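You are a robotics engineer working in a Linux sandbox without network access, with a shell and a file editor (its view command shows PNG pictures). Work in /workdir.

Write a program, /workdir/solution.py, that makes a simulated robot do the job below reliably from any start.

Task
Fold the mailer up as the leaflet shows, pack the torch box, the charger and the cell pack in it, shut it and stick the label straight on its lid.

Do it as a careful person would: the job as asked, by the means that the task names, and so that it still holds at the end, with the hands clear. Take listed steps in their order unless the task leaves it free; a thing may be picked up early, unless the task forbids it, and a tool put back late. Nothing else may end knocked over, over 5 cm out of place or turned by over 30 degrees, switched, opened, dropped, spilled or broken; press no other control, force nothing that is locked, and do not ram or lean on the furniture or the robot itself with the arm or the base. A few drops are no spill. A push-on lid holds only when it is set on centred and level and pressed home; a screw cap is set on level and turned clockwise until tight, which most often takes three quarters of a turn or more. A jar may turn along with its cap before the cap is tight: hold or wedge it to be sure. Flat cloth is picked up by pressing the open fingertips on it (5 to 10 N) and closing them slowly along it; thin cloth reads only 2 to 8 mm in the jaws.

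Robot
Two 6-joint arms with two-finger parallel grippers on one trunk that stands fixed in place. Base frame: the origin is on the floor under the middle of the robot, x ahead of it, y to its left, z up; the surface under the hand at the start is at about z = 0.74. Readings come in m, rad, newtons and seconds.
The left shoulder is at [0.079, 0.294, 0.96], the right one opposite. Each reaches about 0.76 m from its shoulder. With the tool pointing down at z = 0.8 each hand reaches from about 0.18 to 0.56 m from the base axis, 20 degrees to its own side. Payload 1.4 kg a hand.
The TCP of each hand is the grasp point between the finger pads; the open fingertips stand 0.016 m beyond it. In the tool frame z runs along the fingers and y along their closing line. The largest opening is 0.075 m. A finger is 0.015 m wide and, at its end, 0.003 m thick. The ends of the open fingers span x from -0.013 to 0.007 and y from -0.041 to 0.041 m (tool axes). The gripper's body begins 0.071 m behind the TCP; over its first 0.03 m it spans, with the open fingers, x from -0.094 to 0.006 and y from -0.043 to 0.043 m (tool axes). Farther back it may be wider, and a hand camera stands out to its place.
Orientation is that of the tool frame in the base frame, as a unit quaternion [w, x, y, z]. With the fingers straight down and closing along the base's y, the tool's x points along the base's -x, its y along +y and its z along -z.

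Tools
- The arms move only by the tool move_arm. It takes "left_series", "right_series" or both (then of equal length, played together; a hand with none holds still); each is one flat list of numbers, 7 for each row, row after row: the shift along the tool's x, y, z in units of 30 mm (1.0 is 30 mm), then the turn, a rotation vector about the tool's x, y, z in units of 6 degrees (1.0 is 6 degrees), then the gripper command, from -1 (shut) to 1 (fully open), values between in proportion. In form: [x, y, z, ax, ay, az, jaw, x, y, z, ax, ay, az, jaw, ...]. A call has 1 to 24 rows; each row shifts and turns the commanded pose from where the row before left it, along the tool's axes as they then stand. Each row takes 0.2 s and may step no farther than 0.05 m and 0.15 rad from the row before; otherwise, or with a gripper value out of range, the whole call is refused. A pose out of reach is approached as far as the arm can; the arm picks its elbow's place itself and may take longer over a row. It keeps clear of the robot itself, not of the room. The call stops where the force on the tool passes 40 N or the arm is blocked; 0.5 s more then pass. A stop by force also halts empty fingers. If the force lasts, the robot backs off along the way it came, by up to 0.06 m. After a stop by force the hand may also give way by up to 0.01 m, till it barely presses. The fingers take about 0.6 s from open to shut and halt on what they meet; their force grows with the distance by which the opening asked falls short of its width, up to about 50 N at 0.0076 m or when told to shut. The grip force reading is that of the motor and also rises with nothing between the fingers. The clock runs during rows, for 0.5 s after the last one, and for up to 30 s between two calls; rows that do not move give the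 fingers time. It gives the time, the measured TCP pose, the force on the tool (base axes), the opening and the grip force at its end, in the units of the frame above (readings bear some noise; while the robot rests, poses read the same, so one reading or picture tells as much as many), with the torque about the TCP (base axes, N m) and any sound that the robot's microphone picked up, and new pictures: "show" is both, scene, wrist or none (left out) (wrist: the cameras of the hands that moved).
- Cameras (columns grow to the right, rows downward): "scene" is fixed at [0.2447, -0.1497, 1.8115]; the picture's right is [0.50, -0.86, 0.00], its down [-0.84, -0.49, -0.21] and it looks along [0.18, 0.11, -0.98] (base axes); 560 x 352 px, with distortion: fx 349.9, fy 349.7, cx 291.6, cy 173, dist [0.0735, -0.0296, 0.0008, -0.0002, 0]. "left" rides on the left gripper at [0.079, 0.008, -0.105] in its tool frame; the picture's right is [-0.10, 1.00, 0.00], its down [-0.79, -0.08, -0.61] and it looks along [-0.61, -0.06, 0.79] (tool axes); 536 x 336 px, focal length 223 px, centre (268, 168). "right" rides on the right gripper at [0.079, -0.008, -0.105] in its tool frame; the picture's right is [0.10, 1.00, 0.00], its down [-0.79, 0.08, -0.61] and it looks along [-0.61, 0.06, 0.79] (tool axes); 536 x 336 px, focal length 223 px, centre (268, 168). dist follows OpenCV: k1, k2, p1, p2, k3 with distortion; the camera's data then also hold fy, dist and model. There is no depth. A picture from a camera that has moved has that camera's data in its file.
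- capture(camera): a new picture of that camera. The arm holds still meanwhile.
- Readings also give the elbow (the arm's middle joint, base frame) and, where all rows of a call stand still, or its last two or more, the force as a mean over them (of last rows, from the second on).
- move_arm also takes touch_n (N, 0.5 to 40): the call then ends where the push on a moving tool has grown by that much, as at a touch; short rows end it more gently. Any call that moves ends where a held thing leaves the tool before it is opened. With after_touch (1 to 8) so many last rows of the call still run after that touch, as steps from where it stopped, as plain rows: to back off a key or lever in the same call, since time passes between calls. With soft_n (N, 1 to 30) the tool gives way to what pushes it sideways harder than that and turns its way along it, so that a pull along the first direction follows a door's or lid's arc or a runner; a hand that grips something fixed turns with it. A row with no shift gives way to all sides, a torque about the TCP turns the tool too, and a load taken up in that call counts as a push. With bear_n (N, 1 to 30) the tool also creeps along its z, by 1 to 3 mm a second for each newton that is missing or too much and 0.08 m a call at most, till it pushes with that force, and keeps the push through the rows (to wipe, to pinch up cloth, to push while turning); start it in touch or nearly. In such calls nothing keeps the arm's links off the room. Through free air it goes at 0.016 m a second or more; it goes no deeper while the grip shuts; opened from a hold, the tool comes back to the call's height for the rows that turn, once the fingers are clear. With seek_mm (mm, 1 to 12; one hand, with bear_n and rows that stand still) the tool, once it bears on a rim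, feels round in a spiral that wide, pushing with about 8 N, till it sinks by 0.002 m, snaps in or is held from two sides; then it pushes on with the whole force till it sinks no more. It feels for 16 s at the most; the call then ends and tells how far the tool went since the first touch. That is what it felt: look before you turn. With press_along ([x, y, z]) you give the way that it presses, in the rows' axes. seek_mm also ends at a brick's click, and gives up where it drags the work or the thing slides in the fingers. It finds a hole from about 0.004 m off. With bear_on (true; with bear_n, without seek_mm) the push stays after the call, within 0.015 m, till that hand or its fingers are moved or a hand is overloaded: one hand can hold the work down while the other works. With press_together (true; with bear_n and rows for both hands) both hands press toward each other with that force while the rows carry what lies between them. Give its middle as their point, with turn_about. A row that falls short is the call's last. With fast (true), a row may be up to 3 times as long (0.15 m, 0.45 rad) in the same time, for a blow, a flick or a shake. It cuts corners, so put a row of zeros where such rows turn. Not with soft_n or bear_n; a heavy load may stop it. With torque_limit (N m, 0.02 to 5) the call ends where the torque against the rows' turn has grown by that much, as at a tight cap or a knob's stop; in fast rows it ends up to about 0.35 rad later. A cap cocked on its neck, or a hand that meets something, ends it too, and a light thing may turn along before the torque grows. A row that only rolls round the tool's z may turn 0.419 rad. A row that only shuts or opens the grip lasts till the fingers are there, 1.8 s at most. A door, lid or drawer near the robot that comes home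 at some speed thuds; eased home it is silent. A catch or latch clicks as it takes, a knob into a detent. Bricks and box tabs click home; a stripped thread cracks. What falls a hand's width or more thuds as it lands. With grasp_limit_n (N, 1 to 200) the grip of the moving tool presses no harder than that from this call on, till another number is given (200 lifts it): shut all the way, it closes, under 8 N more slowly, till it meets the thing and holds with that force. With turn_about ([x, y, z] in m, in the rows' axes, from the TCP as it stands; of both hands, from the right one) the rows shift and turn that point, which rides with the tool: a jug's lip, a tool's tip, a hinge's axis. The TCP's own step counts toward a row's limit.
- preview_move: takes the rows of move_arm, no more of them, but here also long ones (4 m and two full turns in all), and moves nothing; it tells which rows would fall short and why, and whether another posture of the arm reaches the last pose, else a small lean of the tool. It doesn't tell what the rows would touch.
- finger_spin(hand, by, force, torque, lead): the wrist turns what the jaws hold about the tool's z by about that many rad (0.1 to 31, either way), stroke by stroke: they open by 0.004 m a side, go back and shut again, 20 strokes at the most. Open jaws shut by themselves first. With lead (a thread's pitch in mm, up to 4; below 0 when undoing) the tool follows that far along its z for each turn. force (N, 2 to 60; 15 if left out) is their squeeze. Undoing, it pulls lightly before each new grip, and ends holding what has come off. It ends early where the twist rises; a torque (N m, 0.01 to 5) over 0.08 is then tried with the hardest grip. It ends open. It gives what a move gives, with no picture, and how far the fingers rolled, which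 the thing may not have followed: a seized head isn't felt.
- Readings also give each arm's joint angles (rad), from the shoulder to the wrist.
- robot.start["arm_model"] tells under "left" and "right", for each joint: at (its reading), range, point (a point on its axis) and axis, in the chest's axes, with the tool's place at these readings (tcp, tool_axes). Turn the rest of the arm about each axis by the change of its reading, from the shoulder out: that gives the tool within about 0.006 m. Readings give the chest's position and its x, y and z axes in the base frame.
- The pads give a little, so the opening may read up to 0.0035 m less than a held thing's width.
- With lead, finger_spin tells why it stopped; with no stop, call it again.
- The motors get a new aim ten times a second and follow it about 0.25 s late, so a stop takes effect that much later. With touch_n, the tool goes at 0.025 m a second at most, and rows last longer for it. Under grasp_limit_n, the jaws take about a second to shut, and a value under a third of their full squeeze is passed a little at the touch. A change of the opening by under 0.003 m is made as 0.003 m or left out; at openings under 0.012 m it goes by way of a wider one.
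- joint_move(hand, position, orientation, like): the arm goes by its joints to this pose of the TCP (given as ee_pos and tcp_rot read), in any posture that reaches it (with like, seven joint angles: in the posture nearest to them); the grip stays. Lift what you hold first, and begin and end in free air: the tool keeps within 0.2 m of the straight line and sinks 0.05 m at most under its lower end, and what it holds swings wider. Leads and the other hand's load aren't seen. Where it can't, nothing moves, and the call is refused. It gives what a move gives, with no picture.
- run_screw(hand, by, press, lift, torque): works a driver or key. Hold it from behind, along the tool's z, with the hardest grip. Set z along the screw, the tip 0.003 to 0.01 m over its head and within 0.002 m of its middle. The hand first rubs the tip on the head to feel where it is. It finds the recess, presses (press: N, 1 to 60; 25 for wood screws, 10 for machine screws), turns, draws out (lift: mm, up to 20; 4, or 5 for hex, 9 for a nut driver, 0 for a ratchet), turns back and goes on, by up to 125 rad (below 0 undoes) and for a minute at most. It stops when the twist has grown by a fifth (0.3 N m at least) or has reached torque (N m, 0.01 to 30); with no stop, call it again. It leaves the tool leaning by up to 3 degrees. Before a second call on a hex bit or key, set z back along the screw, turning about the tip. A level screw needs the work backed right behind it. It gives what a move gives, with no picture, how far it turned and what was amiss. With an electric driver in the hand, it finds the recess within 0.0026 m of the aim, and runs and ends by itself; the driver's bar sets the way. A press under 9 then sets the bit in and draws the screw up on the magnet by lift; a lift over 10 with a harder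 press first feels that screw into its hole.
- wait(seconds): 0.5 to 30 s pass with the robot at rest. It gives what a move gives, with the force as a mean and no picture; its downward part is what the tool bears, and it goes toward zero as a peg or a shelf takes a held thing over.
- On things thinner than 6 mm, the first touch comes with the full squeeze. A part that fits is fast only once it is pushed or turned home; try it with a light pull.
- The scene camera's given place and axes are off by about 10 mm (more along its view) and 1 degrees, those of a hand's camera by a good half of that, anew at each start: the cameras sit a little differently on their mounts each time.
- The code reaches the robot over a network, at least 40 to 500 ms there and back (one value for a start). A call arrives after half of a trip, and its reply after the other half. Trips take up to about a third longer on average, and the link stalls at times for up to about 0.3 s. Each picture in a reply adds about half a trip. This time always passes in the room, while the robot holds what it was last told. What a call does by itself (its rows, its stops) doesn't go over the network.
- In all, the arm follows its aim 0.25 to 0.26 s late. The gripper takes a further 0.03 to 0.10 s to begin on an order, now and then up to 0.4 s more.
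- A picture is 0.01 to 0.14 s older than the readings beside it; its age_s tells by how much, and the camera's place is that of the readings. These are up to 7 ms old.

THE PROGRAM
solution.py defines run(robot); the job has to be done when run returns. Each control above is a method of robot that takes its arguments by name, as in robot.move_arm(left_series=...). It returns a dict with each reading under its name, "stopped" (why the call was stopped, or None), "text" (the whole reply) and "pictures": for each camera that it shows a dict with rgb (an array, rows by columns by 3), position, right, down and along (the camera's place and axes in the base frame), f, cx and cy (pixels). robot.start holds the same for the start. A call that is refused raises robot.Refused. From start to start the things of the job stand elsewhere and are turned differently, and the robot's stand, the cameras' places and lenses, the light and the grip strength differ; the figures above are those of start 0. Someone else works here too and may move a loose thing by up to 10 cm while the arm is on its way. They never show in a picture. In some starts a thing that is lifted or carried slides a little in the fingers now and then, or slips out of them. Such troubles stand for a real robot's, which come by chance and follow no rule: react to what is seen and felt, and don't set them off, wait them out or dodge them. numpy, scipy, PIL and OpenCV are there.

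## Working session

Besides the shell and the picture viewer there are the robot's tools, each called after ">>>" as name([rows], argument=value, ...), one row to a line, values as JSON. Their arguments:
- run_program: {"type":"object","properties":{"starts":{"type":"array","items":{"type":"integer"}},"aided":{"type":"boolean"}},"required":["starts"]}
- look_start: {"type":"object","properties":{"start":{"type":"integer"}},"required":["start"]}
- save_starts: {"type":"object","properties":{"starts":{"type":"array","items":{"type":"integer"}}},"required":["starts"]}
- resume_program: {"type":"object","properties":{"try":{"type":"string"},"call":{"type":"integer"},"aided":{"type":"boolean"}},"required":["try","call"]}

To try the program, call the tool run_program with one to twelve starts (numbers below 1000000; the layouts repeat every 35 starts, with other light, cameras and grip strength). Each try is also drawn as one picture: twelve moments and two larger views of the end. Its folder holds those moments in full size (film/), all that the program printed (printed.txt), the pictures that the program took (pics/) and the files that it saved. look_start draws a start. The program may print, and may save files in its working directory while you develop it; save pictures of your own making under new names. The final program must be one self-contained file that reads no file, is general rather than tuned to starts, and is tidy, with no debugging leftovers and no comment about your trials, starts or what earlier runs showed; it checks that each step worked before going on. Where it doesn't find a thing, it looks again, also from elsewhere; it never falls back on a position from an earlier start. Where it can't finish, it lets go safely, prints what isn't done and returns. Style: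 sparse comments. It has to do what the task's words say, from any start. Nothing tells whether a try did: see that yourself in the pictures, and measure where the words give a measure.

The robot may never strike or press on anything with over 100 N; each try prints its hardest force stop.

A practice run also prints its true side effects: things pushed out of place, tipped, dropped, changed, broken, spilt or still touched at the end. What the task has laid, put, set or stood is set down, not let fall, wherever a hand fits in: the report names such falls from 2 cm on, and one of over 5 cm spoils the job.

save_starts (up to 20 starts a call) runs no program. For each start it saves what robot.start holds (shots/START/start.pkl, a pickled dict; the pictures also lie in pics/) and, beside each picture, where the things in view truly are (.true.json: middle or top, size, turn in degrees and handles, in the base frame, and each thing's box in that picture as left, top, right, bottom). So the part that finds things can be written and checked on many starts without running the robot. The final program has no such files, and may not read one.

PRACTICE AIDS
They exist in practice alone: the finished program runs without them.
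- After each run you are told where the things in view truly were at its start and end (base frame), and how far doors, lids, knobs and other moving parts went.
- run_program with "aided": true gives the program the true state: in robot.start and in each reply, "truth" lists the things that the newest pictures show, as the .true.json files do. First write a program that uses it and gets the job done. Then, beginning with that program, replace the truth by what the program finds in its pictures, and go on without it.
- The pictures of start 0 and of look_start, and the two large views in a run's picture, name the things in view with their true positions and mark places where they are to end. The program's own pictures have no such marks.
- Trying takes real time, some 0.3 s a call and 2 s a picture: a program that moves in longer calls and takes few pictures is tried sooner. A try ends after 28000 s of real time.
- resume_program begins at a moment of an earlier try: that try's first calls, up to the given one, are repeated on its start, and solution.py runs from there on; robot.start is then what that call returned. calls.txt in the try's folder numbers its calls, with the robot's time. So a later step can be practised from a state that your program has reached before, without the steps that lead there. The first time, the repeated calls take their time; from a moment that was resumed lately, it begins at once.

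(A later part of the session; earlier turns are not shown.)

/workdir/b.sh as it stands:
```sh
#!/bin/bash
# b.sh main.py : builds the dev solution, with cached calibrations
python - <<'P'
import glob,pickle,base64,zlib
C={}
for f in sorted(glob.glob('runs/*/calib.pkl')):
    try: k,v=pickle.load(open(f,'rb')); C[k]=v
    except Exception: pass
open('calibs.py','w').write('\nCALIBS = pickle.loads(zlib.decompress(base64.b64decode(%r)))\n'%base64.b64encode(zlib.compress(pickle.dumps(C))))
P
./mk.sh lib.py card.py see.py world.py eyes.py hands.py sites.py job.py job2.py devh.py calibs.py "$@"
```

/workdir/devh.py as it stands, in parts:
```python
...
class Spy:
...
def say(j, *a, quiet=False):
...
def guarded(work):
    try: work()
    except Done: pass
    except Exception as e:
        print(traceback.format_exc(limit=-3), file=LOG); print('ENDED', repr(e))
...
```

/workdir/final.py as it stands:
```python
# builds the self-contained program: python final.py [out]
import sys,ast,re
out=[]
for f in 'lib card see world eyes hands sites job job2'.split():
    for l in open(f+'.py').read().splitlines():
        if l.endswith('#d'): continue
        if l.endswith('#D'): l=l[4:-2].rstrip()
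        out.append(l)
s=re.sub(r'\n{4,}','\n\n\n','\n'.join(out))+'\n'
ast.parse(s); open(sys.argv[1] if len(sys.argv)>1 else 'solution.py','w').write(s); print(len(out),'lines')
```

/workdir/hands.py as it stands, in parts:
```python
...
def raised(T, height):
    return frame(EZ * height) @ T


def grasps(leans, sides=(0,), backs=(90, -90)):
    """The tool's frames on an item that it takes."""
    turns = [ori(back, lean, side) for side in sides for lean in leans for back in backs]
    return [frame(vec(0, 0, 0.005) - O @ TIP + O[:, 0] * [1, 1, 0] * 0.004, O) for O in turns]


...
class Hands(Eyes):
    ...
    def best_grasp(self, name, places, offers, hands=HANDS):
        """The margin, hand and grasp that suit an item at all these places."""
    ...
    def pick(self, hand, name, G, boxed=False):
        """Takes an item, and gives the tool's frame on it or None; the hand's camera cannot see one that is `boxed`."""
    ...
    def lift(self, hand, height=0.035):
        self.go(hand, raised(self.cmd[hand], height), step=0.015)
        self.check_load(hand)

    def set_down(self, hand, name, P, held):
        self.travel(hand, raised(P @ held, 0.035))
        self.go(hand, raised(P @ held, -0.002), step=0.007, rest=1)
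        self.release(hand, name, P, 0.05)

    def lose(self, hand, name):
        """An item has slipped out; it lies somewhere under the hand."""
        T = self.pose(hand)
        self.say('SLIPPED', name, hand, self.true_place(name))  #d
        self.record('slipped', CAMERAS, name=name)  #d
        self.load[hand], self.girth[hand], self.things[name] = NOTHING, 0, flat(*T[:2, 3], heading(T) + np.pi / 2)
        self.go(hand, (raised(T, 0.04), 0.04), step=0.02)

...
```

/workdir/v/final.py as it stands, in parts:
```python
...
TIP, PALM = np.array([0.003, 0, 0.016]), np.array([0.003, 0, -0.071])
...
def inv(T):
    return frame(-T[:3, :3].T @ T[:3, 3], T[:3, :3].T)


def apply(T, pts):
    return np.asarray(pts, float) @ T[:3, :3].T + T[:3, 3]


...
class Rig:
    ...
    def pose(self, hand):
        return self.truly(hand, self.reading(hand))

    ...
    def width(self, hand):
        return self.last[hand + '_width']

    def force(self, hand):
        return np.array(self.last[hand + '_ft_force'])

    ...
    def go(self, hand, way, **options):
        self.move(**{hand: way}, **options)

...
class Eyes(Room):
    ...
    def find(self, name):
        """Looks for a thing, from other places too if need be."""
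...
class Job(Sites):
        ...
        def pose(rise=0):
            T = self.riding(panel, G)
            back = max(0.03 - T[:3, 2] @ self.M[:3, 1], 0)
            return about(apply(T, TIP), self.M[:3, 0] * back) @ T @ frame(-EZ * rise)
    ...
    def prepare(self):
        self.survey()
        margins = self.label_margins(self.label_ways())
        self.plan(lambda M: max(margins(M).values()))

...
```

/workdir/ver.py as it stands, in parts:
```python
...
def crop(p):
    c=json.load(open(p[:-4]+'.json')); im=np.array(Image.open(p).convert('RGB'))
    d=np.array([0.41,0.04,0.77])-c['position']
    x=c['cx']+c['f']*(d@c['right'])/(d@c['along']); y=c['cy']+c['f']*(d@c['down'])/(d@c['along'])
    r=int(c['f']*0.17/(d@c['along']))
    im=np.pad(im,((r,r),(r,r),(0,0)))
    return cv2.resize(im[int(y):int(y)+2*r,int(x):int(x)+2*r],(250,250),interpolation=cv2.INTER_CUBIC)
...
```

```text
truly, at the start (base frame, m): mailer middle [0.53, 0.175, 0.741], turned 121.0 degrees; torch box middle [0.393, 0.468, 0.753], turned -72.0 degrees; mailer inside top [0.526, 0.173, 0.743], turned 121.0 degrees; charger middle [0.498, 0.554, 0.751], turned 100.0 degrees; cell pack middle [0.414, -0.22, 0.752], turned -4.0 degrees; label middle [0.556, -0.176, 0.815], turned -56.0 degrees; mailer tuck flap middle [0.295, 0.037, 0.741], turned to -0.0 degrees (shut 90.0, open 0.0); black lead middle [0.374, 0.695, 0.743]; mailer lid middle [0.371, 0.081, 0.741], turned to -0.0 degrees (shut 90.0, open 0.0); mailer left lid wing middle [0.426, -0.014, 0.741], turned to 0.0 degrees (shut 90.0, open 0.0); mailer right lid wing middle [0.314, 0.176, 0.741], turned to 0.0 degrees (shut 90.0, open 0.0); black plug middle [0.486, 0.667, 0.746], turned -90.0 degrees; mailer back wall middle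 [0.449, 0.128, 0.741], turned to -0.0 degrees (shut 90.0, open 0.0); black plug middle [0.486, 0.723, 0.746], turned -90.0 degrees; mailer left back ear middle [0.513, 0.023, 0.741], turned to 0.0 degrees (shut 90.0, open 0.0); green plug middle [0.486, 0.782, 0.746], turned -90.0 degrees
truly, at the end (base frame, m): label middle [0.412, 0.076, 0.804], turned -87.0 degrees; mailer left wall top middle [0.402, 0.175, 0.805], turned to 87.8 degrees (shut 90.0, open 0.0); mailer left outer wall middle [0.401, 0.178, 0.773], turned to 89.6 degrees (shut 90.0, open 0.0); mailer left inner wall middle [0.402, 0.171, 0.774], turned to 91.5 degrees (shut 90.0, open 0.0); mailer left lid wing middle [0.403, 0.165, 0.779], turned to 94.1 degrees (shut 90.0, open 0.0); mailer lid middle [0.409, 0.08, 0.802], turned to 91.0 degrees (shut 90.0, open 0.0); mailer front wall middle [0.347, 0.076, 0.773], turned to 89.2 degrees (shut 90.0, open 0.0); mailer tuck flap middle [0.35, 0.076, 0.772], turned to 88.5 degrees (shut 90.0, open 0.0); mailer back wall middle [0.469, 0.084, 0.773], turned to 91.2 degrees (shut 90.0, open 0.0); label feeder middle [0.586, -0.155, 0.777], turned -56.0 degrees; mailer right wall top middle [0.415, -0.015, 0.805], turned to 87.8 degrees (shut 90.0, open 0.0); mailer right outer wall middle [0.416, -0.018, 0.773], turned to 89.6 degrees (shut 90.0, open 0.0); mailer right inner wall middle [0.415, -0.011, 0.774], turned to 91.5 degrees (shut 90.0, open 0.0); black lead middle [0.374, 0.695, 0.743]; black plug middle [0.486, 0.667, 0.746], turned -90.0 degrees
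truly, parts that move: mailer tuck flap turns from 90 (shut) to 0 (open) degrees: -0 at the start, -10.3 to 119 on the way, 88.5 at the end; mailer lid turns from 90 (shut) to 0 (open) degrees: -0 at the start, -23.2 to 91.1 on the way, 91 at the end; mailer left lid wing turns from 90 (shut) to 0 (open) degrees: 0 at the start, -3.6 to 172 on the way, 94.1 at the end; mailer right lid wing turns from 90 (shut) to 0 (open) degrees: 0 at the start, -0.1 to 172 on the way, 94.7 at the end; mailer back wall turns from 90 (shut) to 0 (open) degrees: -0 at the start, -0 to 136.1 on the way, 91.2 at the end; mailer left back ear turns from 90 (shut) to 0 (open) degrees: 0 at the start, -2.4 to 172 on the way, 89.6 at the end; mailer right inner wall turns from 90 (shut) to 0 (open) degrees: 0 at the start, 0 to 109.5 on the way, 91.5 at the end; mailer right wall top turns from 90 (shut) to 0 (open) degrees: 0 at the start, 0 to 99.3 on the way, 87.8 at the end

start 68: the program ran to its end; ended at 1674 s after 828 calls; force stops 0; side effects: none; picture: runs/121_start68/film.png
truly, at the start (base frame, m): mailer middle [0.47, 0.081, 0.741], turned 48.0 degrees; torch box middle [0.384, 0.396, 0.753], turned -162.0 degrees; mailer inside top [0.467, 0.083, 0.743], turned 48.0 degrees; charger middle [0.507, 0.381, 0.751], turned -53.0 degrees; cell pack middle [0.46, -0.192, 0.752], turned 169.0 degrees; label middle [0.619, -0.223, 0.815], turned -68.0 degrees; mailer right lid wing middle [0.406, 0.287, 0.741], turned to 0.0 degrees (shut 90.0, open 0.0); mailer lid middle [0.333, 0.204, 0.741], turned to -0.0 degrees (shut 90.0, open 0.0); mailer tuck flap middle [0.268, 0.262, 0.741], turned to -0.0 degrees (shut 90.0, open 0.0); mailer right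 back ear middle [0.484, 0.233, 0.741], turned to 0.0 degrees (shut 90.0, open 0.0); mailer back wall middle [0.401, 0.143, 0.741], turned to -0.0 degrees (shut 90.0, open 0.0); mailer left lid wing middle [0.259, 0.122, 0.741], turned to 0.0 degrees (shut 90.0, open 0.0); mailer right outer wall middle [0.557, 0.177, 0.741], turned to 0.0 degrees (shut 90.0, open 0.0); mailer right wall top middle [0.581, 0.203, 0.741], turned to 0.0 degrees (shut 90.0, open 0.0); mailer right inner wall middle [0.603, 0.229, 0.741], turned to 0.0 degrees (shut 90.0, open 0.0); mailer left back ear middle [0.32, 0.051, 0.741], turned to 0.0 degrees (shut 90.0, open 0.0)
truly, at the end (base frame, m): mailer middle [0.424, 0.028, 0.741], turned -90.0 degrees; label middle [0.428, 0.023, 0.804], turned -91.0 degrees; mailer left wall top middle [0.425, 0.124, 0.805], turned to 88.3 degrees (shut 90.0, open 0.0); mailer left outer wall middle [0.425, 0.127, 0.773], turned to 89.6 degrees (shut 90.0, open 0.0); mailer left inner wall middle [0.425, 0.12, 0.774], turned to 91.1 degrees (shut 90.0, open 0.0); mailer left lid wing middle [0.425, 0.113, 0.779], turned to 95.3 degrees (shut 90.0, open 0.0); black lead middle [0.424, 0.595, 0.743]; mailer right wall top middle [0.424, -0.067, 0.805], turned to 88.2 degrees (shut 90.0, open 0.0); mailer right outer wall middle [0.424, -0.07, 0.773], turned to 89.6 degrees (shut 90.0, open 0.0); black plug middle [0.536, 0.567, 0.746], turned -90.0 degrees; mailer right inner wall middle [0.424, -0.063, 0.774], turned to 91.1 degrees (shut 90.0, open 0.0); mailer right lid wing middle [0.424, -0.056, 0.779], turned to 95.5 degrees (shut 90.0, open 0.0); mailer lid middle [0.425, 0.028, 0.802], turned to 91.1 degrees (shut 90.0, open 0.0); mailer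 front wall middle [0.362, 0.029, 0.773], turned to 89.3 degrees (shut 90.0, open 0.0); black plug middle [0.536, 0.623, 0.746], turned -90.0 degrees; mailer back wall middle [0.485, 0.028, 0.773], turned to 91.1 degrees (shut 90.0, open 0.0)
truly, parts that move: mailer right lid wing turns from 90 (shut) to 0 (open) degrees: 0 at the start, 0 to 172 on the way, 95.5 at the end; mailer lid turns from 90 (shut) to 0 (open) degrees: -0 at the start, -21.3 to 91.3 on the way, 91.1 at the end; mailer tuck flap turns from 90 (shut) to 0 (open) degrees: -0 at the start, -1.5 to 122.3 on the way, 88.4 at the end; mailer right back ear turns from 90 (shut) to 0 (open) degrees: 0 at the start, -1.3 to 172 on the way, 89.6 at the end; mailer back wall turns from 90 (shut) to 0 (open) degrees: -0 at the start, -0.1 to 136.4 on the way, 91.1 at the end; mailer left lid wing turns from 90 (shut) to 0 (open) degrees: 0 at the start, -2.1 to 172 on the way, 95.3 at the end; mailer right outer wall turns from 90 (shut) to 0 (open) degrees: 0 at the start, 0 to 90.4 on the way, 89.6 at the end; mailer right wall top turns from 90 (shut) to 0 (open) degrees: 0 at the start, 0 to 99.4 on the way, 88.2 at the end

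start 101: the program ran to its end; ended at 1447 s after 640 calls; force stops 0; side effects: none; picture: runs/121_start101/film.png
truly, at the start (base frame, m): mailer middle [0.265, 0.117, 0.741], turned -83.0 degrees; torch box middle [0.315, 0.471, 0.753], turned -140.0 degrees; mailer inside top [0.269, 0.117, 0.743], turned -83.0 degrees; charger middle [0.402, 0.433, 0.751], turned 151.0 degrees; cell pack middle [0.234, -0.168, 0.752], turned 101.0 degrees; label middle [0.363, -0.217, 0.815], turned -53.0 degrees; mailer right outer wall middle [0.282, -0.012, 0.741], turned to 0.0 degrees (shut 90.0, open 0.0); mailer right wall top middle [0.286, -0.047, 0.741], turned to 0.0 degrees (shut 90.0, open 0.0); mailer right inner wall middle [0.29, -0.081, 0.741], turned to 0.0 degrees (shut 90.0, open 0.0); mailer right front ear middle [0.19, -0.016, 0.741], turned to -0.0 degrees (shut 90.0, open 0.0); mailer right back ear middle [0.372, 0.007, 0.741], turned to 0.0 degrees (shut 90.0, open 0.0); mailer front wall middle [0.173, 0.105, 0.741], turned to 0.0 degrees (shut 90.0, open 0.0); mailer back wall middle [0.358, 0.128, 0.741], turned to -0.0 degrees (shut 90.0, open 0.0); label feeder middle [0.391, -0.196, 0.777], turned -53.0 degrees; mailer left inner wall middle [0.24, 0.314, 0.741], turned to 0.0 degrees (shut 90.0, open 0.0); mailer right lid wing middle [0.463, 0.03, 0.741], turned to 0.0 degrees (shut 90.0, open 0.0)
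truly, at the end (base frame, m): label middle [0.402, 0.054, 0.804], turned -89.0 degrees; label feeder middle [0.391, -0.195, 0.777], turned -53.0 degrees; mailer left wall top middle [0.403, 0.154, 0.805], turned to 87.8 degrees (shut 90.0, open 0.0); mailer left outer wall middle [0.403, 0.158, 0.773], turned to 89.6 degrees (shut 90.0, open 0.0); mailer left inner wall middle [0.403, 0.151, 0.774], turned to 91.6 degrees (shut 90.0, open 0.0); mailer left lid wing middle [0.403, 0.144, 0.779], turned to 95.5 degrees (shut 90.0, open 0.0); mailer front wall middle [0.34, 0.06, 0.773], turned to 89.3 degrees (shut 90.0, open 0.0); mailer lid middle [0.402, 0.059, 0.802], turned to 91.1 degrees (shut 90.0, open 0.0); mailer tuck flap middle [0.343, 0.06, 0.772], turned to 88.5 degrees (shut 90.0, open 0.0); mailer right wall top middle [0.401, -0.036, 0.805], turned to 87.3 degrees (shut 90.0, open 0.0); mailer right outer wall middle [0.401, -0.039, 0.773], turned to 89.6 degrees (shut 90.0, open 0.0); mailer right inner wall middle [0.401, -0.032, 0.774], turned to 92.0 degrees (shut 90.0, open 0.0); black plug middle [0.386, 0.667, 0.746], turned -90.0 degrees; mailer back wall middle [0.463, 0.058, 0.773], turned to 91.1 degrees (shut 90.0, open 0.0); black lead middle [0.274, 0.695, 0.743]; black plug middle [0.386, 0.723, 0.746], turned -90.0 degrees
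truly, parts that move: mailer right outer wall turns from 90 (shut) to 0 (open) degrees: 0 at the start, 0 to 90.4 on the way, 89.6 at the end; mailer right wall top turns from 90 (shut) to 0 (open) degrees: 0 at the start, 0 to 99.2 on the way, 87.3 at the end; mailer right inner wall turns from 90 (shut) to 0 (open) degrees: 0 at the start, 0 to 109.5 on the way, 92 at the end; mailer right front ear turns from 90 (shut) to 0 (open) degrees: -0 at the start, -0 to 168 on the way, 89.5 at the end; mailer right back ear turns from 90 (shut) to 0 (open) degrees: 0 at the start, -0.9 to 172 on the way, 89.6 at the end; mailer front wall turns from 90 (shut) to 0 (open) degrees: 0 at the start, 0 to 114.5 on the way, 89.3 at the end; mailer back wall turns from 90 (shut) to 0 (open) degrees: -0 at the start, -0 to 132.1 on the way, 91.1 at the end; mailer left inner wall turns from 90 (shut) to 0 (open) degrees: 0 at the start, 0 to 109.3 on the way, 91.6 at the end
```

```bash
cd /workdir; sed -n '/def best_grasp/,$p' hands.py; python ver.py 121 36,44,45,51,63,65,67,68,101 v/b.png; python - <<'E'
from PIL import Image
W=Image.new('RGB',(1280,1200))
for i,s in enumerate((41,54)):
    W.paste(Image.open(f'runs/121_start{s}/film.png').convert('RGB').crop((0,400,1280,1000)),(0,600*i))
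W.save('v/a.png')
E
```

```text
    def best_grasp(self, name, places, offers, hands=HANDS):
        """The margin, hand and grasp that suit an item at all these places."""
        best = (-9, None, None)
        for k, G in enumerate(offers):
            for hand in hands:
                margin = min(self.fits(hand, [raised(P @ G, h) for P in places for h in (0, 0.04)], span(name, G) + 0.025, name), 0.025)
                margin *= 1 - 0.006 * k - max(0, -places[0][1, 3] * SIDE[hand])
                best = max(best, (margin, hand, G), key=lambda b: b[0])
        return best

    def still_there(self, hand, name):
        """Looks at a thing from close by; true if it lies about where it was seen."""
        before = self.things[name]
        self.record('hover', [hand], name=name)  #d
        P = self.spot(name, [hand], 0.14)
        P = self.spot(name, ['scene'], 0.14) if P is None else P
        if P is None:
            self.mirages.append((name, before[:2, 3]))
            self.stand_off(hand)
            self.find(name)
            return False
        self.things[name] = P if P[:3, 0] @ before[:3, 0] > 0 else P @ flat(0, 0, np.pi, 0)
        self.say('hover', name, P, self.off(name, P))  #d
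        return spread(self.things[name], before) < 0.04

    def hover(self, hand, name, T, jaw):
        self.travel(hand, raised(T @ frame(-EZ * 0.05), 0.02), jaw)
        return self.still_there(hand, name)

    def pick(self, hand, name, G, boxed=False):
        """Takes an item, and gives the tool's frame on it or None; the hand's camera cannot see one that is `boxed`."""
        size, jaw = SIZE[name], min(span(name, G) + 0.028, 0.075)
        self.stand_off(OTHER[hand])
        if boxed:
            self.travel(hand, raised(self.things[name] @ G, 0.08), jaw)
        elif not self.hover(hand, name, self.things[name] @ G, jaw):
            return None
        P = self.things[name]
        self.go(hand, raised(P @ G, 0.03), step=0.015, rest=1)
        again = None if boxed else self.spot(name, [hand], 0.14)
        self.record('hover', [hand], name=name)  #d
        if again is not None and norm(again[:2, 3] - P[:2, 3]) > 0.02:
            self.things[name] = again
            return None
        self.settle(hand, raised(P @ G, 0.03), 1)
        self.go(hand, raised(self.cmd[hand], -0.029), step=0.008, rest=1)
        self.go(hand, (self.cmd[hand], 0), rest=6, grasp_limit_n=12)
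        self.say('pick', name, apply(inv(P) @ self.pose(hand), TIP) * 1000, self.width(hand))  #d
        if not self.holds(hand, span(name, G)):
            self.go(hand, [(self.cmd[hand], jaw)] * 3 + [raised(self.cmd[hand], 0.08)])
            return None
        held = inv(P) @ self.pose(hand)
        tip, across = apply(held, TIP), np.round(G[:3, 1])
        held = frame(-across * (tip @ across)) @ about(tip, np.cross(held[:3, 1], across)) @ held
        self.taken = name, self.things.pop(name), held
        self.girth[hand] = span(name, G)
        self.load[hand] = placed(inv(held), vec(*[[0, y * (size[1] - size[0]) / 2, size[2] / 2, size[0] / 2] for y in (-1, 0, 1)]))
        return held

    def holds(self, hand, width, give=0.008):
        return -give < self.width(hand) - width < 0.004

    def release(self, hand, name, P, rise):
        self.check_load(hand)
        self.go(hand, (self.cmd[hand], self.girth[hand] + 0.01), rest=3)
        self.load[hand], self.girth[hand], self.things[name] = NOTHING, 0, P
        self.go(hand, raised(self.cmd[hand], rise), step=0.02)

    def lift(self, hand, height=0.035):
        self.go(hand, raised(self.cmd[hand], height), step=0.015)
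        self.check_load(hand)

    def set_down(self, hand, name, P, held):
        self.travel(hand, raised(P @ held, 0.035))
        self.go(hand, raised(P @ held, -0.002), step=0.007, rest=1)
        self.release(hand, name, P, 0.05)

    def lose(self, hand, name):
        """An item has slipped out; it lies somewhere under the hand."""
        T = self.pose(hand)
        self.say('SLIPPED', name, hand, self.true_place(name))  #d
        self.record('slipped', CAMERAS, name=name)  #d
        self.load[hand], self.girth[hand], self.things[name] = NOTHING, 0, flat(*T[:2, 3], heading(T) + np.pi / 2)
        self.go(hand, (raised(T, 0.04), 0.04), step=0.02)

    def drag(self, name):
        """Draws an item that is out of reach toward the robot with a fingertip."""
        P = self.things[name]
        hand = 'left' if P[1, 3] > 0 else 'right'
        inward = unit((shoulder(hand) - P[:3, 3]) * [1, 1, 0])
        offers = [ori(deg(np.arctan2(-inward[1], -inward[0])), lean) for lean in (20, 30, 40, 50, 60)]

        def on(O, way=0, z=0):
            return frame(self.things[name][:3, 3] + inward * (way + 0.005) + EZ * (SIZE[name][2] + z) - O @ TIP, O)
        O = max(offers, key=lambda O: min(self.fits(hand, [on(O), on(O, 0, 0.04)], 0, name), 0.025))
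        way = np.clip(norm((shoulder(hand) - P[:3, 3])[:2]) - 0.44, 0.05, 0.15)
        if self.hover(hand, name, on(O), 0.06):
            self.go(hand, [(on(O, 0, 0.03), 0), on(O, 0, 0.012)], step=0.012)
            self.go(hand, [on(O)] + [forcing(hand, on(O, s), -EZ * 4 + inward * 2 * (s > 0), TIP) for s in (0, way)], step=0.008)
            self.go(hand, raised(self.pose(hand), 0.06), step=0.015)
            self.things[name] = frame(inward * way) @ self.things[name]

    def parking(self, name, keep_out):
        """The nearest free place from which an item can be packed; None if it lies at such a place."""
        P, size = self.things[name], vec(*SIZE[name])
        bare = self.bare.copy()
        for item in ITEMS:
            if item in self.things:
                bare |= block_gap(np.dstack([PLAN, np.full(PLAN.shape, [TABLE, 0.02])]), self.things[item], SIZE[item]) < 0
        bare = cv2.morphologyEx(np.uint8(bare), cv2.MORPH_CLOSE, np.ones((3, 3)))
        space = cv2.distanceTransform(bare, cv2.DIST_L2, 3) * PLAN_STEP
        offers = [(0, P)]
        for x, y in PLAN[::4, ::4][space[::4, ::4] > 0.055]:
            if max(self.foot - 0.46, 0.27) < x < 0.56 and self.wall + 0.1 < y < 0.62 and y * P[1, 3] > 0:
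                away = np.arctan2(y - 0.3 * np.sign(y), x - 0.06) - np.pi / 2
                offers += [(0.05 + norm([x, y] - P[:2, 3]) + 0.05 * abs(turn), flat(x, y, away + turn)) for turn in (0, -0.6, 0.6)]
        others = np.vstack([keep_out] + [placed(Q, vec(*[[0, y, 0.02, 0.035] for y in (-0.025, 0.025)]))
                                         for item, Q in self.things.items() if item in ITEMS and item != name])
        best = (-1, P)
        for _, Q in sorted(offers, key=lambda o: o[0]):
            near = others[norm(others[:, :2] - Q[:2, 3], axis=1) < 0.15]
            margin = min([*block_gap(near, Q, size), 0.02])
            if margin > best[0]:
                margin = min(margin, self.best_grasp(name, [Q], grasps([35, 30]), ['left' if Q[1, 3] > 0 else 'right'])[0])
                best = max(best, (margin + 0.011 * (Q is P), Q), key=lambda b: b[0])
            if best[0] > 0.0175:
                break
        self.say('parking', name, best[0], best[1])  #d
        return None if best[1] is P else best[1]

    def park(self, name, keep_out):
        """Sets an item where it is out of the way and well to take."""
        for _ in range(8):
            Q = self.parking(name, keep_out)
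            if Q is None:
                return
            P, offers = self.things[name], grasps((20, 35, 5, -10, 50), (0, 10, -10), (90, -90, 0, 180)[:4 if SIZE[name][1] < 0.06 else 2])
            margin, hand, G, Q = max(((*self.best_grasp(name, [P, end], offers), end) for end in (Q, Q @ flat(0, 0, np.pi, 0))), key=lambda b: b[0])
            self.say('grasp', hand, margin)  #d
            if margin < 0.004 and norm((P[:3, 3] - shoulder('left' if P[1, 3] > 0 else 'right'))[:2]) > 0.48:
                self.drag(name)
            else:
                held = self.pick(hand, name, G)
                if held is not None:
                    try:
                        self.lift(hand)
                        self.set_down(hand, name, Q, held)
                    except Slipped:
                        self.lose(hand, name)
            self.stand_off(hand)
            self.find(name)
        raise Stuck(f'the {name} could not be set aside')
```

View /workdir/v/a.png

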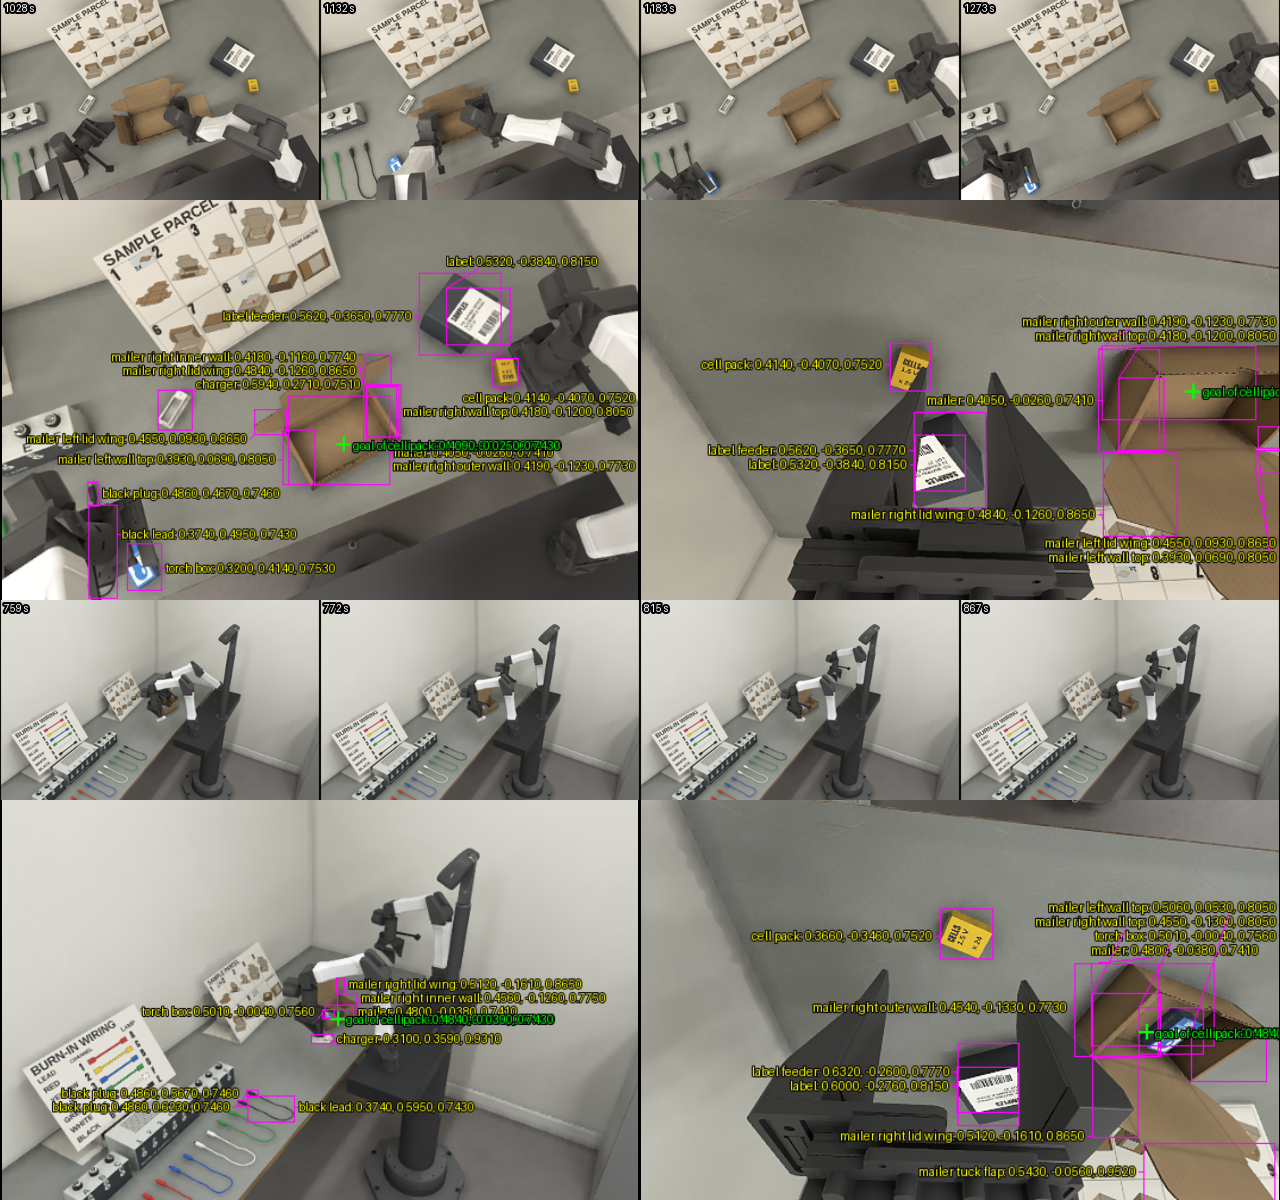

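View /workdir/v/b.png

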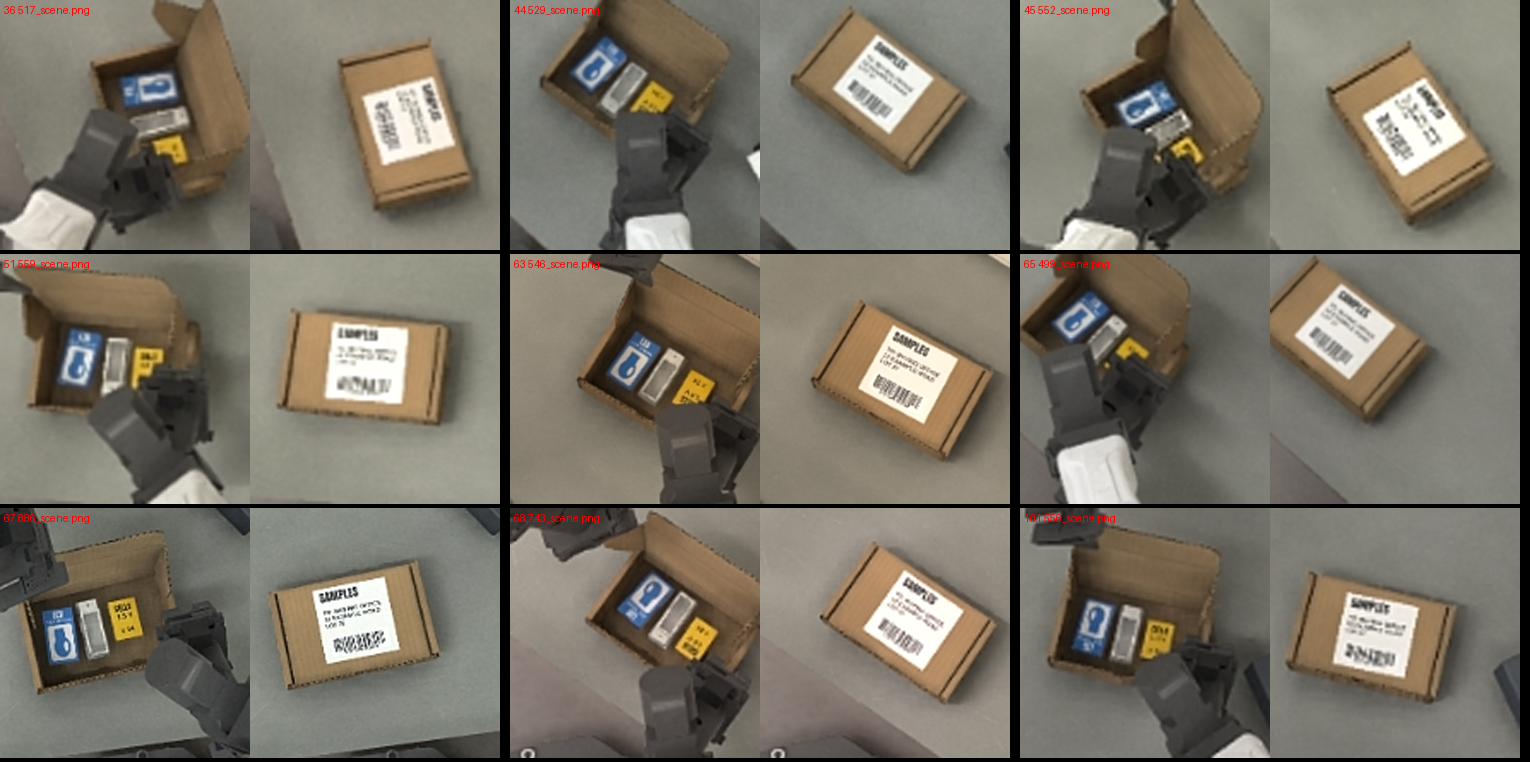

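```bash
cd /workdir; python - <<'E'
import glob
from PIL import Image,ImageDraw
W=Image.new('RGB',(5*322,4*202))
for r,s in enumerate((41,54)):
    f=sorted(glob.glob(f'runs/121_start{s}/pics/*_left.png'),key=lambda p:int(p.split('/')[-1].split('_')[0]))
    f=f[-12:-2] if s==41 else f[-14:-4]
    for i,p in enumerate(f):
        x,y=(i%5)*322,(2*r+i//5)*202
        W.paste(Image.open(p).convert('RGB').resize((320,200)),(x,y)); ImageDraw.Draw(W).text((x+3,y+3),f'{s} '+p.split('/')[-1],fill='red')
W.save('v/a.png')
for s,n in ((41,62),(54,90)):
    c=[l.split() for l in open(f'runs/121_start{s}/calls.txt')]
    print(s,' '.join(f"{c[i][0]}{c[i][3][0]}:{float(c[i][1])-float(c[i-1][1]):.1f}" for i in range(len(c)-n,len(c))))
E
grep -n "def check_load" -A8 world.py; grep -n "def stand_off" -A8 world.py eyes.py; grep -n "def grasps" -A10 hands.py
```

```text
41 589c:0.5 590c:0.8 591c:0.9 592m:2.1 593m:1.4 594c:0.4 595m:2.2 596c:0.5 597m:1.7 598m:1.4 599m:6.4 600m:2.6 601c:0.5 602c:1.0 603c:0.8 604m:2.4 605m:1.5 606c:0.5 607m:2.2 608c:0.5 609m:1.7 610m:1.3 611m:6.4 612m:2.6 613c:0.6 614c:0.8 615c:0.8 616m:2.5 617m:1.6 618c:0.4 619m:2.1 620c:0.5 621m:1.8 622m:1.4 623m:6.4 624m:2.8 625c:0.5 626c:0.8 627c:0.8 628m:2.5 629m:1.4 630c:0.5 631m:2.1 632c:0.6 633m:1.8 634m:1.4 635m:6.4 636m:2.7 637c:0.5 638c:0.7 639c:0.9 640m:2.5 641m:1.4 642c:0.5 643m:2.1 644c:0.6 645m:1.8 646m:1.3 647m:6.4 648m:2.7 649m:2.4 650m:2.5
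54 425m:2.0 426c:0.1 427c:0.2 428c:0.2 429m:5.7 430m:8.4 431m:2.1 432c:0.1 433c:0.2 434m:3.3 435c:0.1 436c:0.1 437c:0.2 438m:7.3 439m:1.0 440c:0.0 441c:0.2 442m:7.2 443c:0.0 444c:0.2 445c:0.2 446m:5.4 447m:1.0 448c:0.0 449c:0.4 450m:4.7 451c:0.1 452c:0.2 453c:0.4 454m:7.0 455m:1.0 456c:0.0 457c:0.2 458m:6.7 459c:0.1 460c:0.1 461c:0.2 462m:1.4 463c:0.2 464c:0.1 465m:4.0 466c:0.1 467c:0.1 468m:4.0 469c:0.0 470c:0.3 471c:0.2 472m:5.7 473m:1.4 474c:0.1 475c:0.2 476m:5.4 477c:0.1 478c:0.2 479c:0.2 480m:4.6 481m:1.1 482c:0.0 483m:2.6 484c:0.1 485m:2.2 486m:2.2 487m:7.9 488m:4.8 489c:0.1 490c:0.2 491c:0.2 492m:4.6 493m:1.0 494c:0.1 495m:1.8 496c:0.1 497m:4.4 498m:2.2 499m:7.9 500m:4.4 501c:0.1 502c:0.1 503c:0.3 504m:5.4 505c:0.1 506m:1.7 507c:0.0 508m:2.8 509m:2.3 510m:6.8 511m:4.0 512c:0.1 513c:0.2 514c:0.2
72:    def check_load(self, hand):
73-        if self.girth[hand] and self.width(hand) < self.girth[hand] - 0.012:
74-            raise Slipped
75-
76-    def travel_both(self, left, right):
77-        """Each is a pose and an opening."""
78-        if gap(body(L, *left), body(R, self.pose(R))) < 0.07:
79-            self.travel(R, aside(R), exact=False)
80-        self.travel(L, *left)
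eyes.py:172:    def stand_off(self, hand):
eyes.py-173-        if hand != self.holder and not len(self.load[hand]) and spread(self.cmd[hand], aside(hand)) > 0.01:
eyes.py-174-            self.travel(hand, aside(hand), exact=False)
eyes.py-175-
eyes.py-176-    def find(self, name):
eyes.py-177-        """Looks for a thing, from other places too if need be."""
eyes.py-178-        side = 1 if name in ('torch box', 'charger') else -1
eyes.py-179-        if name in self.things:
eyes.py-180-            side = np.sign(self.things[name][1, 3])
11:def grasps(leans, sides=(0,), backs=(90, -90)):
12-    """The tool's frames on an item that it takes."""
13-    turns = [ori(back, lean, side) for side in sides for lean in leans for back in backs]
14-    return [frame(vec(0, 0, 0.005) - O @ TIP + O[:, 0] * [1, 1, 0] * 0.004, O) for O in turns]
15-
16-
17-def span(name, G):
18-    return SIZE[name][int(abs(G[1, 1]) > 0.7)]
19-
20-
21-class Hands(Eyes):
```

View /workdir/v/a.png

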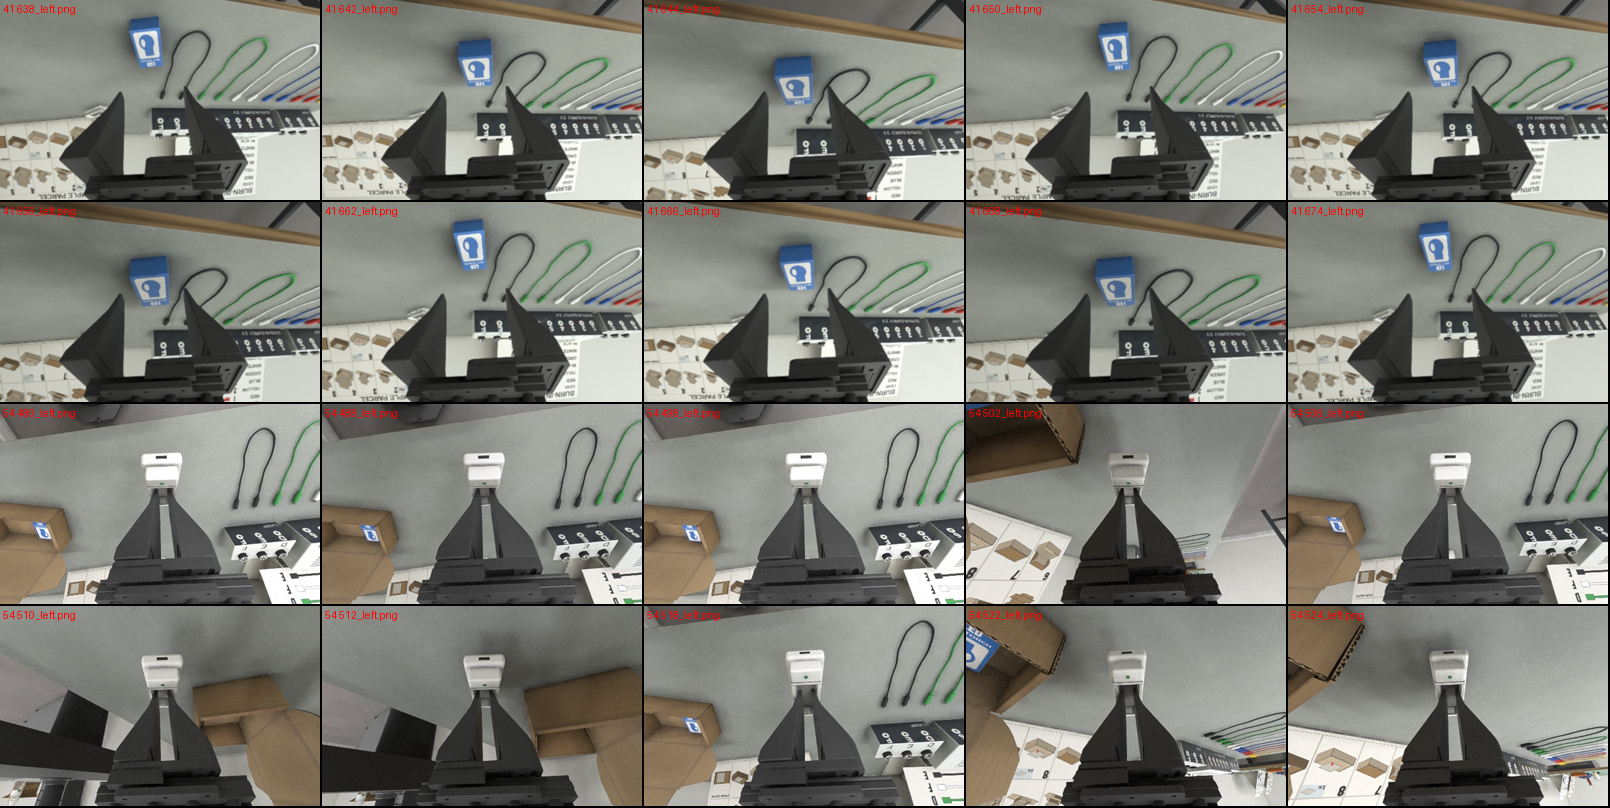

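```bash
cd /workdir; python - <<'E'
import glob
from PIL import Image,ImageDraw
W=Image.new('RGB',(5*322,4*202))
key=lambda p:int(p.split('/')[-1].split('_')[0])
f=sorted(glob.glob('runs/121_start54/pics/*_left.png'),key=key)[-29:-14]
g=sorted(glob.glob('runs/121_start50/pics/*_left.png'),key=key)[-10::2]
for i,p in enumerate(f+g):
    x,y=(i%5)*322,(i//5)*202
    W.paste(Image.open(p).convert('RGB').resize((320,200)),(x,y)); ImageDraw.Draw(W).text((x+3,y+3),p.split('/')[1][-2:]+' '+p.split('/')[-1],fill='red')
W.save('v/a.png')
E
cat m11.py | head -30; grep -n "^SIZE" -A2 see.py
```

```text
def run(robot):
    self = j = Job(Spy(robot))
    def state(j):
        t = j.robot.known.get('label'); c = apply(gauge(j), t['centre'])
        if not hasattr(j, 'P0'): j.P0 = gauge(j) @ flat(*t['centre'][:2], rad(t['yaw']), 0.815)
        return 'tool %s at %s t%s top %.0f' % (fmt(np.round(apply(inv(j.pose(R)), c) * 1000)), fmt(np.round(apply(inv(j.P0), c) * 1000)), t['tilt'], t['foot_top_z'][1] * 1000 - 815) + ' fd %s' % (j.robot.known.get('label feeder', {}).get('centre'),)
    Rig.label_state = state
    def work():
        j.survey()
        ways = self.label_ways(); margins = self.label_margins(ways)
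        site, _ = j.site('packing', lambda M: max(margins(M).values()))
        margins = margins(site)
        style = max(margins, key=margins.get)
        for _ in range(3):
            j.stand_off(R); j.find('feeder')
            self.say('label', style, *ways[style][1:], margins[style])
            if j.take_label(style, *ways[style][1:]):
                j.picture(R); j.picture('scene'); j.say('END', j.label_state()); break
    guarded(work)
```

View /workdir/v/a.png

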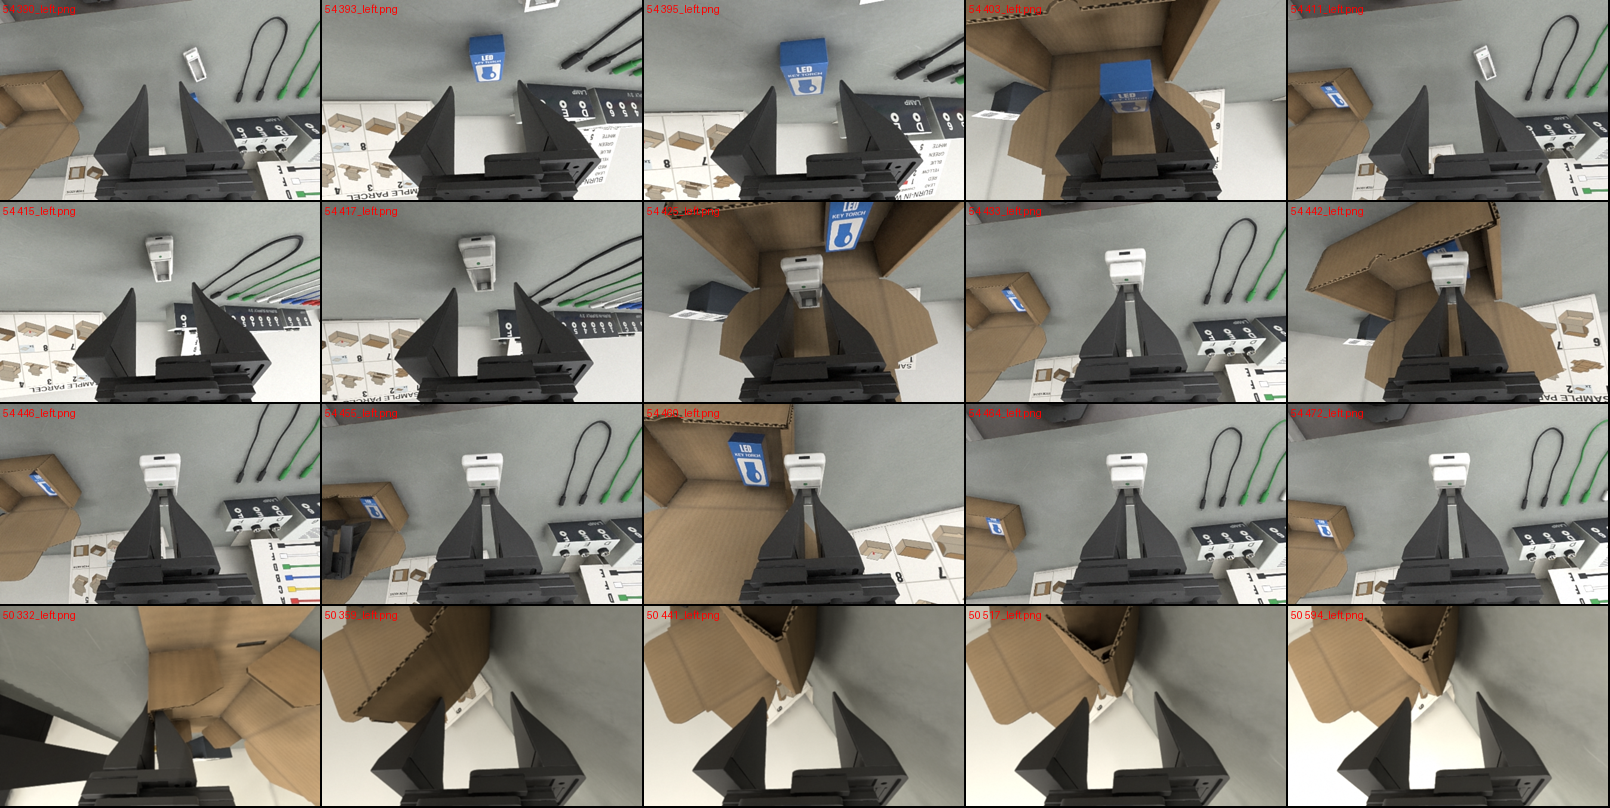

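```bash
cd /workdir; python - <<'E'
s=open('hands.py').read()
a="        self.go(hand, raised(self.cmd[hand], -0.029), step=0.008, rest=1)\n"
b='''        above = self.cmd[hand]
        for depth, step in ((0.029, 0.008), (0.024, 0.004), (0.019, 0.004)):
            self.go(hand, raised(above, -depth), step=step, rest=1)
            self.say('down', depth, apply(inv(P) @ self.pose(hand), TIP) * 1000, self.force(hand))  #d
            if not self.stopped:
                break
'''
assert a in s; s=s.replace(a,b)
a='''        """An item has slipped out; it lies somewhere under the hand."""'''
b='''        """An item has slipped out and lies under the hand; shut fingers rise before they open, lest they hook it."""'''
assert a in s; s=s.replace(a,b)
a="        self.go(hand, (raised(T, 0.04), 0.04), step=0.02)\n"
b='''        if self.width(hand) < 0.0015:
            self.go(hand, raised(T, 0.04), step=0.015)
        self.go(hand, (raised(T, 0.04), 0.04), step=0.02)
'''
assert a in s; s=s.replace(a,b)
open('hands.py','w').write(s)
E
cat > m12.py <<'E'

def run(robot):
    self = j = Job(Spy(robot))
    def work():
        j.prepare()
        name = 'torch box'
        for _ in range(2):
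            P = j.find(name)
            margin, hand, G = j.best_grasp(name, [P], grasps((35, 30, 40)))
            held = j.pick(hand, name, G)
            j.say('RESULT', held is not None, j.width(hand))
            if held is not None:
                j.lift(hand); j.set_down(hand, *j.taken)
                j.go(hand, (j.cmd[hand], 0), rest=2); j.lose(hand, name); j.say('lost', hand)
                break
    guarded(work)
E
python final.py old/v17_solution.py; ./b.sh m12.py; python -c "import solution; print('ok')"
```

```text
2255 lines
built
ok
```

```bash
cd /workdir && python final.py && python -c "import solution; print('import ok')" && grep -nE "#d|truth|pickle|self\.say" solution.py; wc -l solution.py; cmp solution.py old/v17_solution.py && echo same_as_v17; diff old/final121/solution.py solution.py
```

```text
2255 lines
import ok
2255 solution.py
same_as_v17
1113c1113,1117
<         self.go(hand, raised(self.cmd[hand], -0.029), step=0.008, rest=1)
---
>         above = self.cmd[hand]
>         for depth, step in ((0.029, 0.008), (0.024, 0.004), (0.019, 0.004)):
>             self.go(hand, raised(above, -depth), step=step, rest=1)
>             if not self.stopped:
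>                 break
1145c1149
<         """An item has slipped out; it lies somewhere under the hand."""
---
>         """An item has slipped out and lies under the hand; shut fingers rise before they open, lest they hook it."""
1147a1152,1153
>         if self.width(hand) < 0.0015:
>             self.go(hand, raised(T, 0.04), step=0.015)
```

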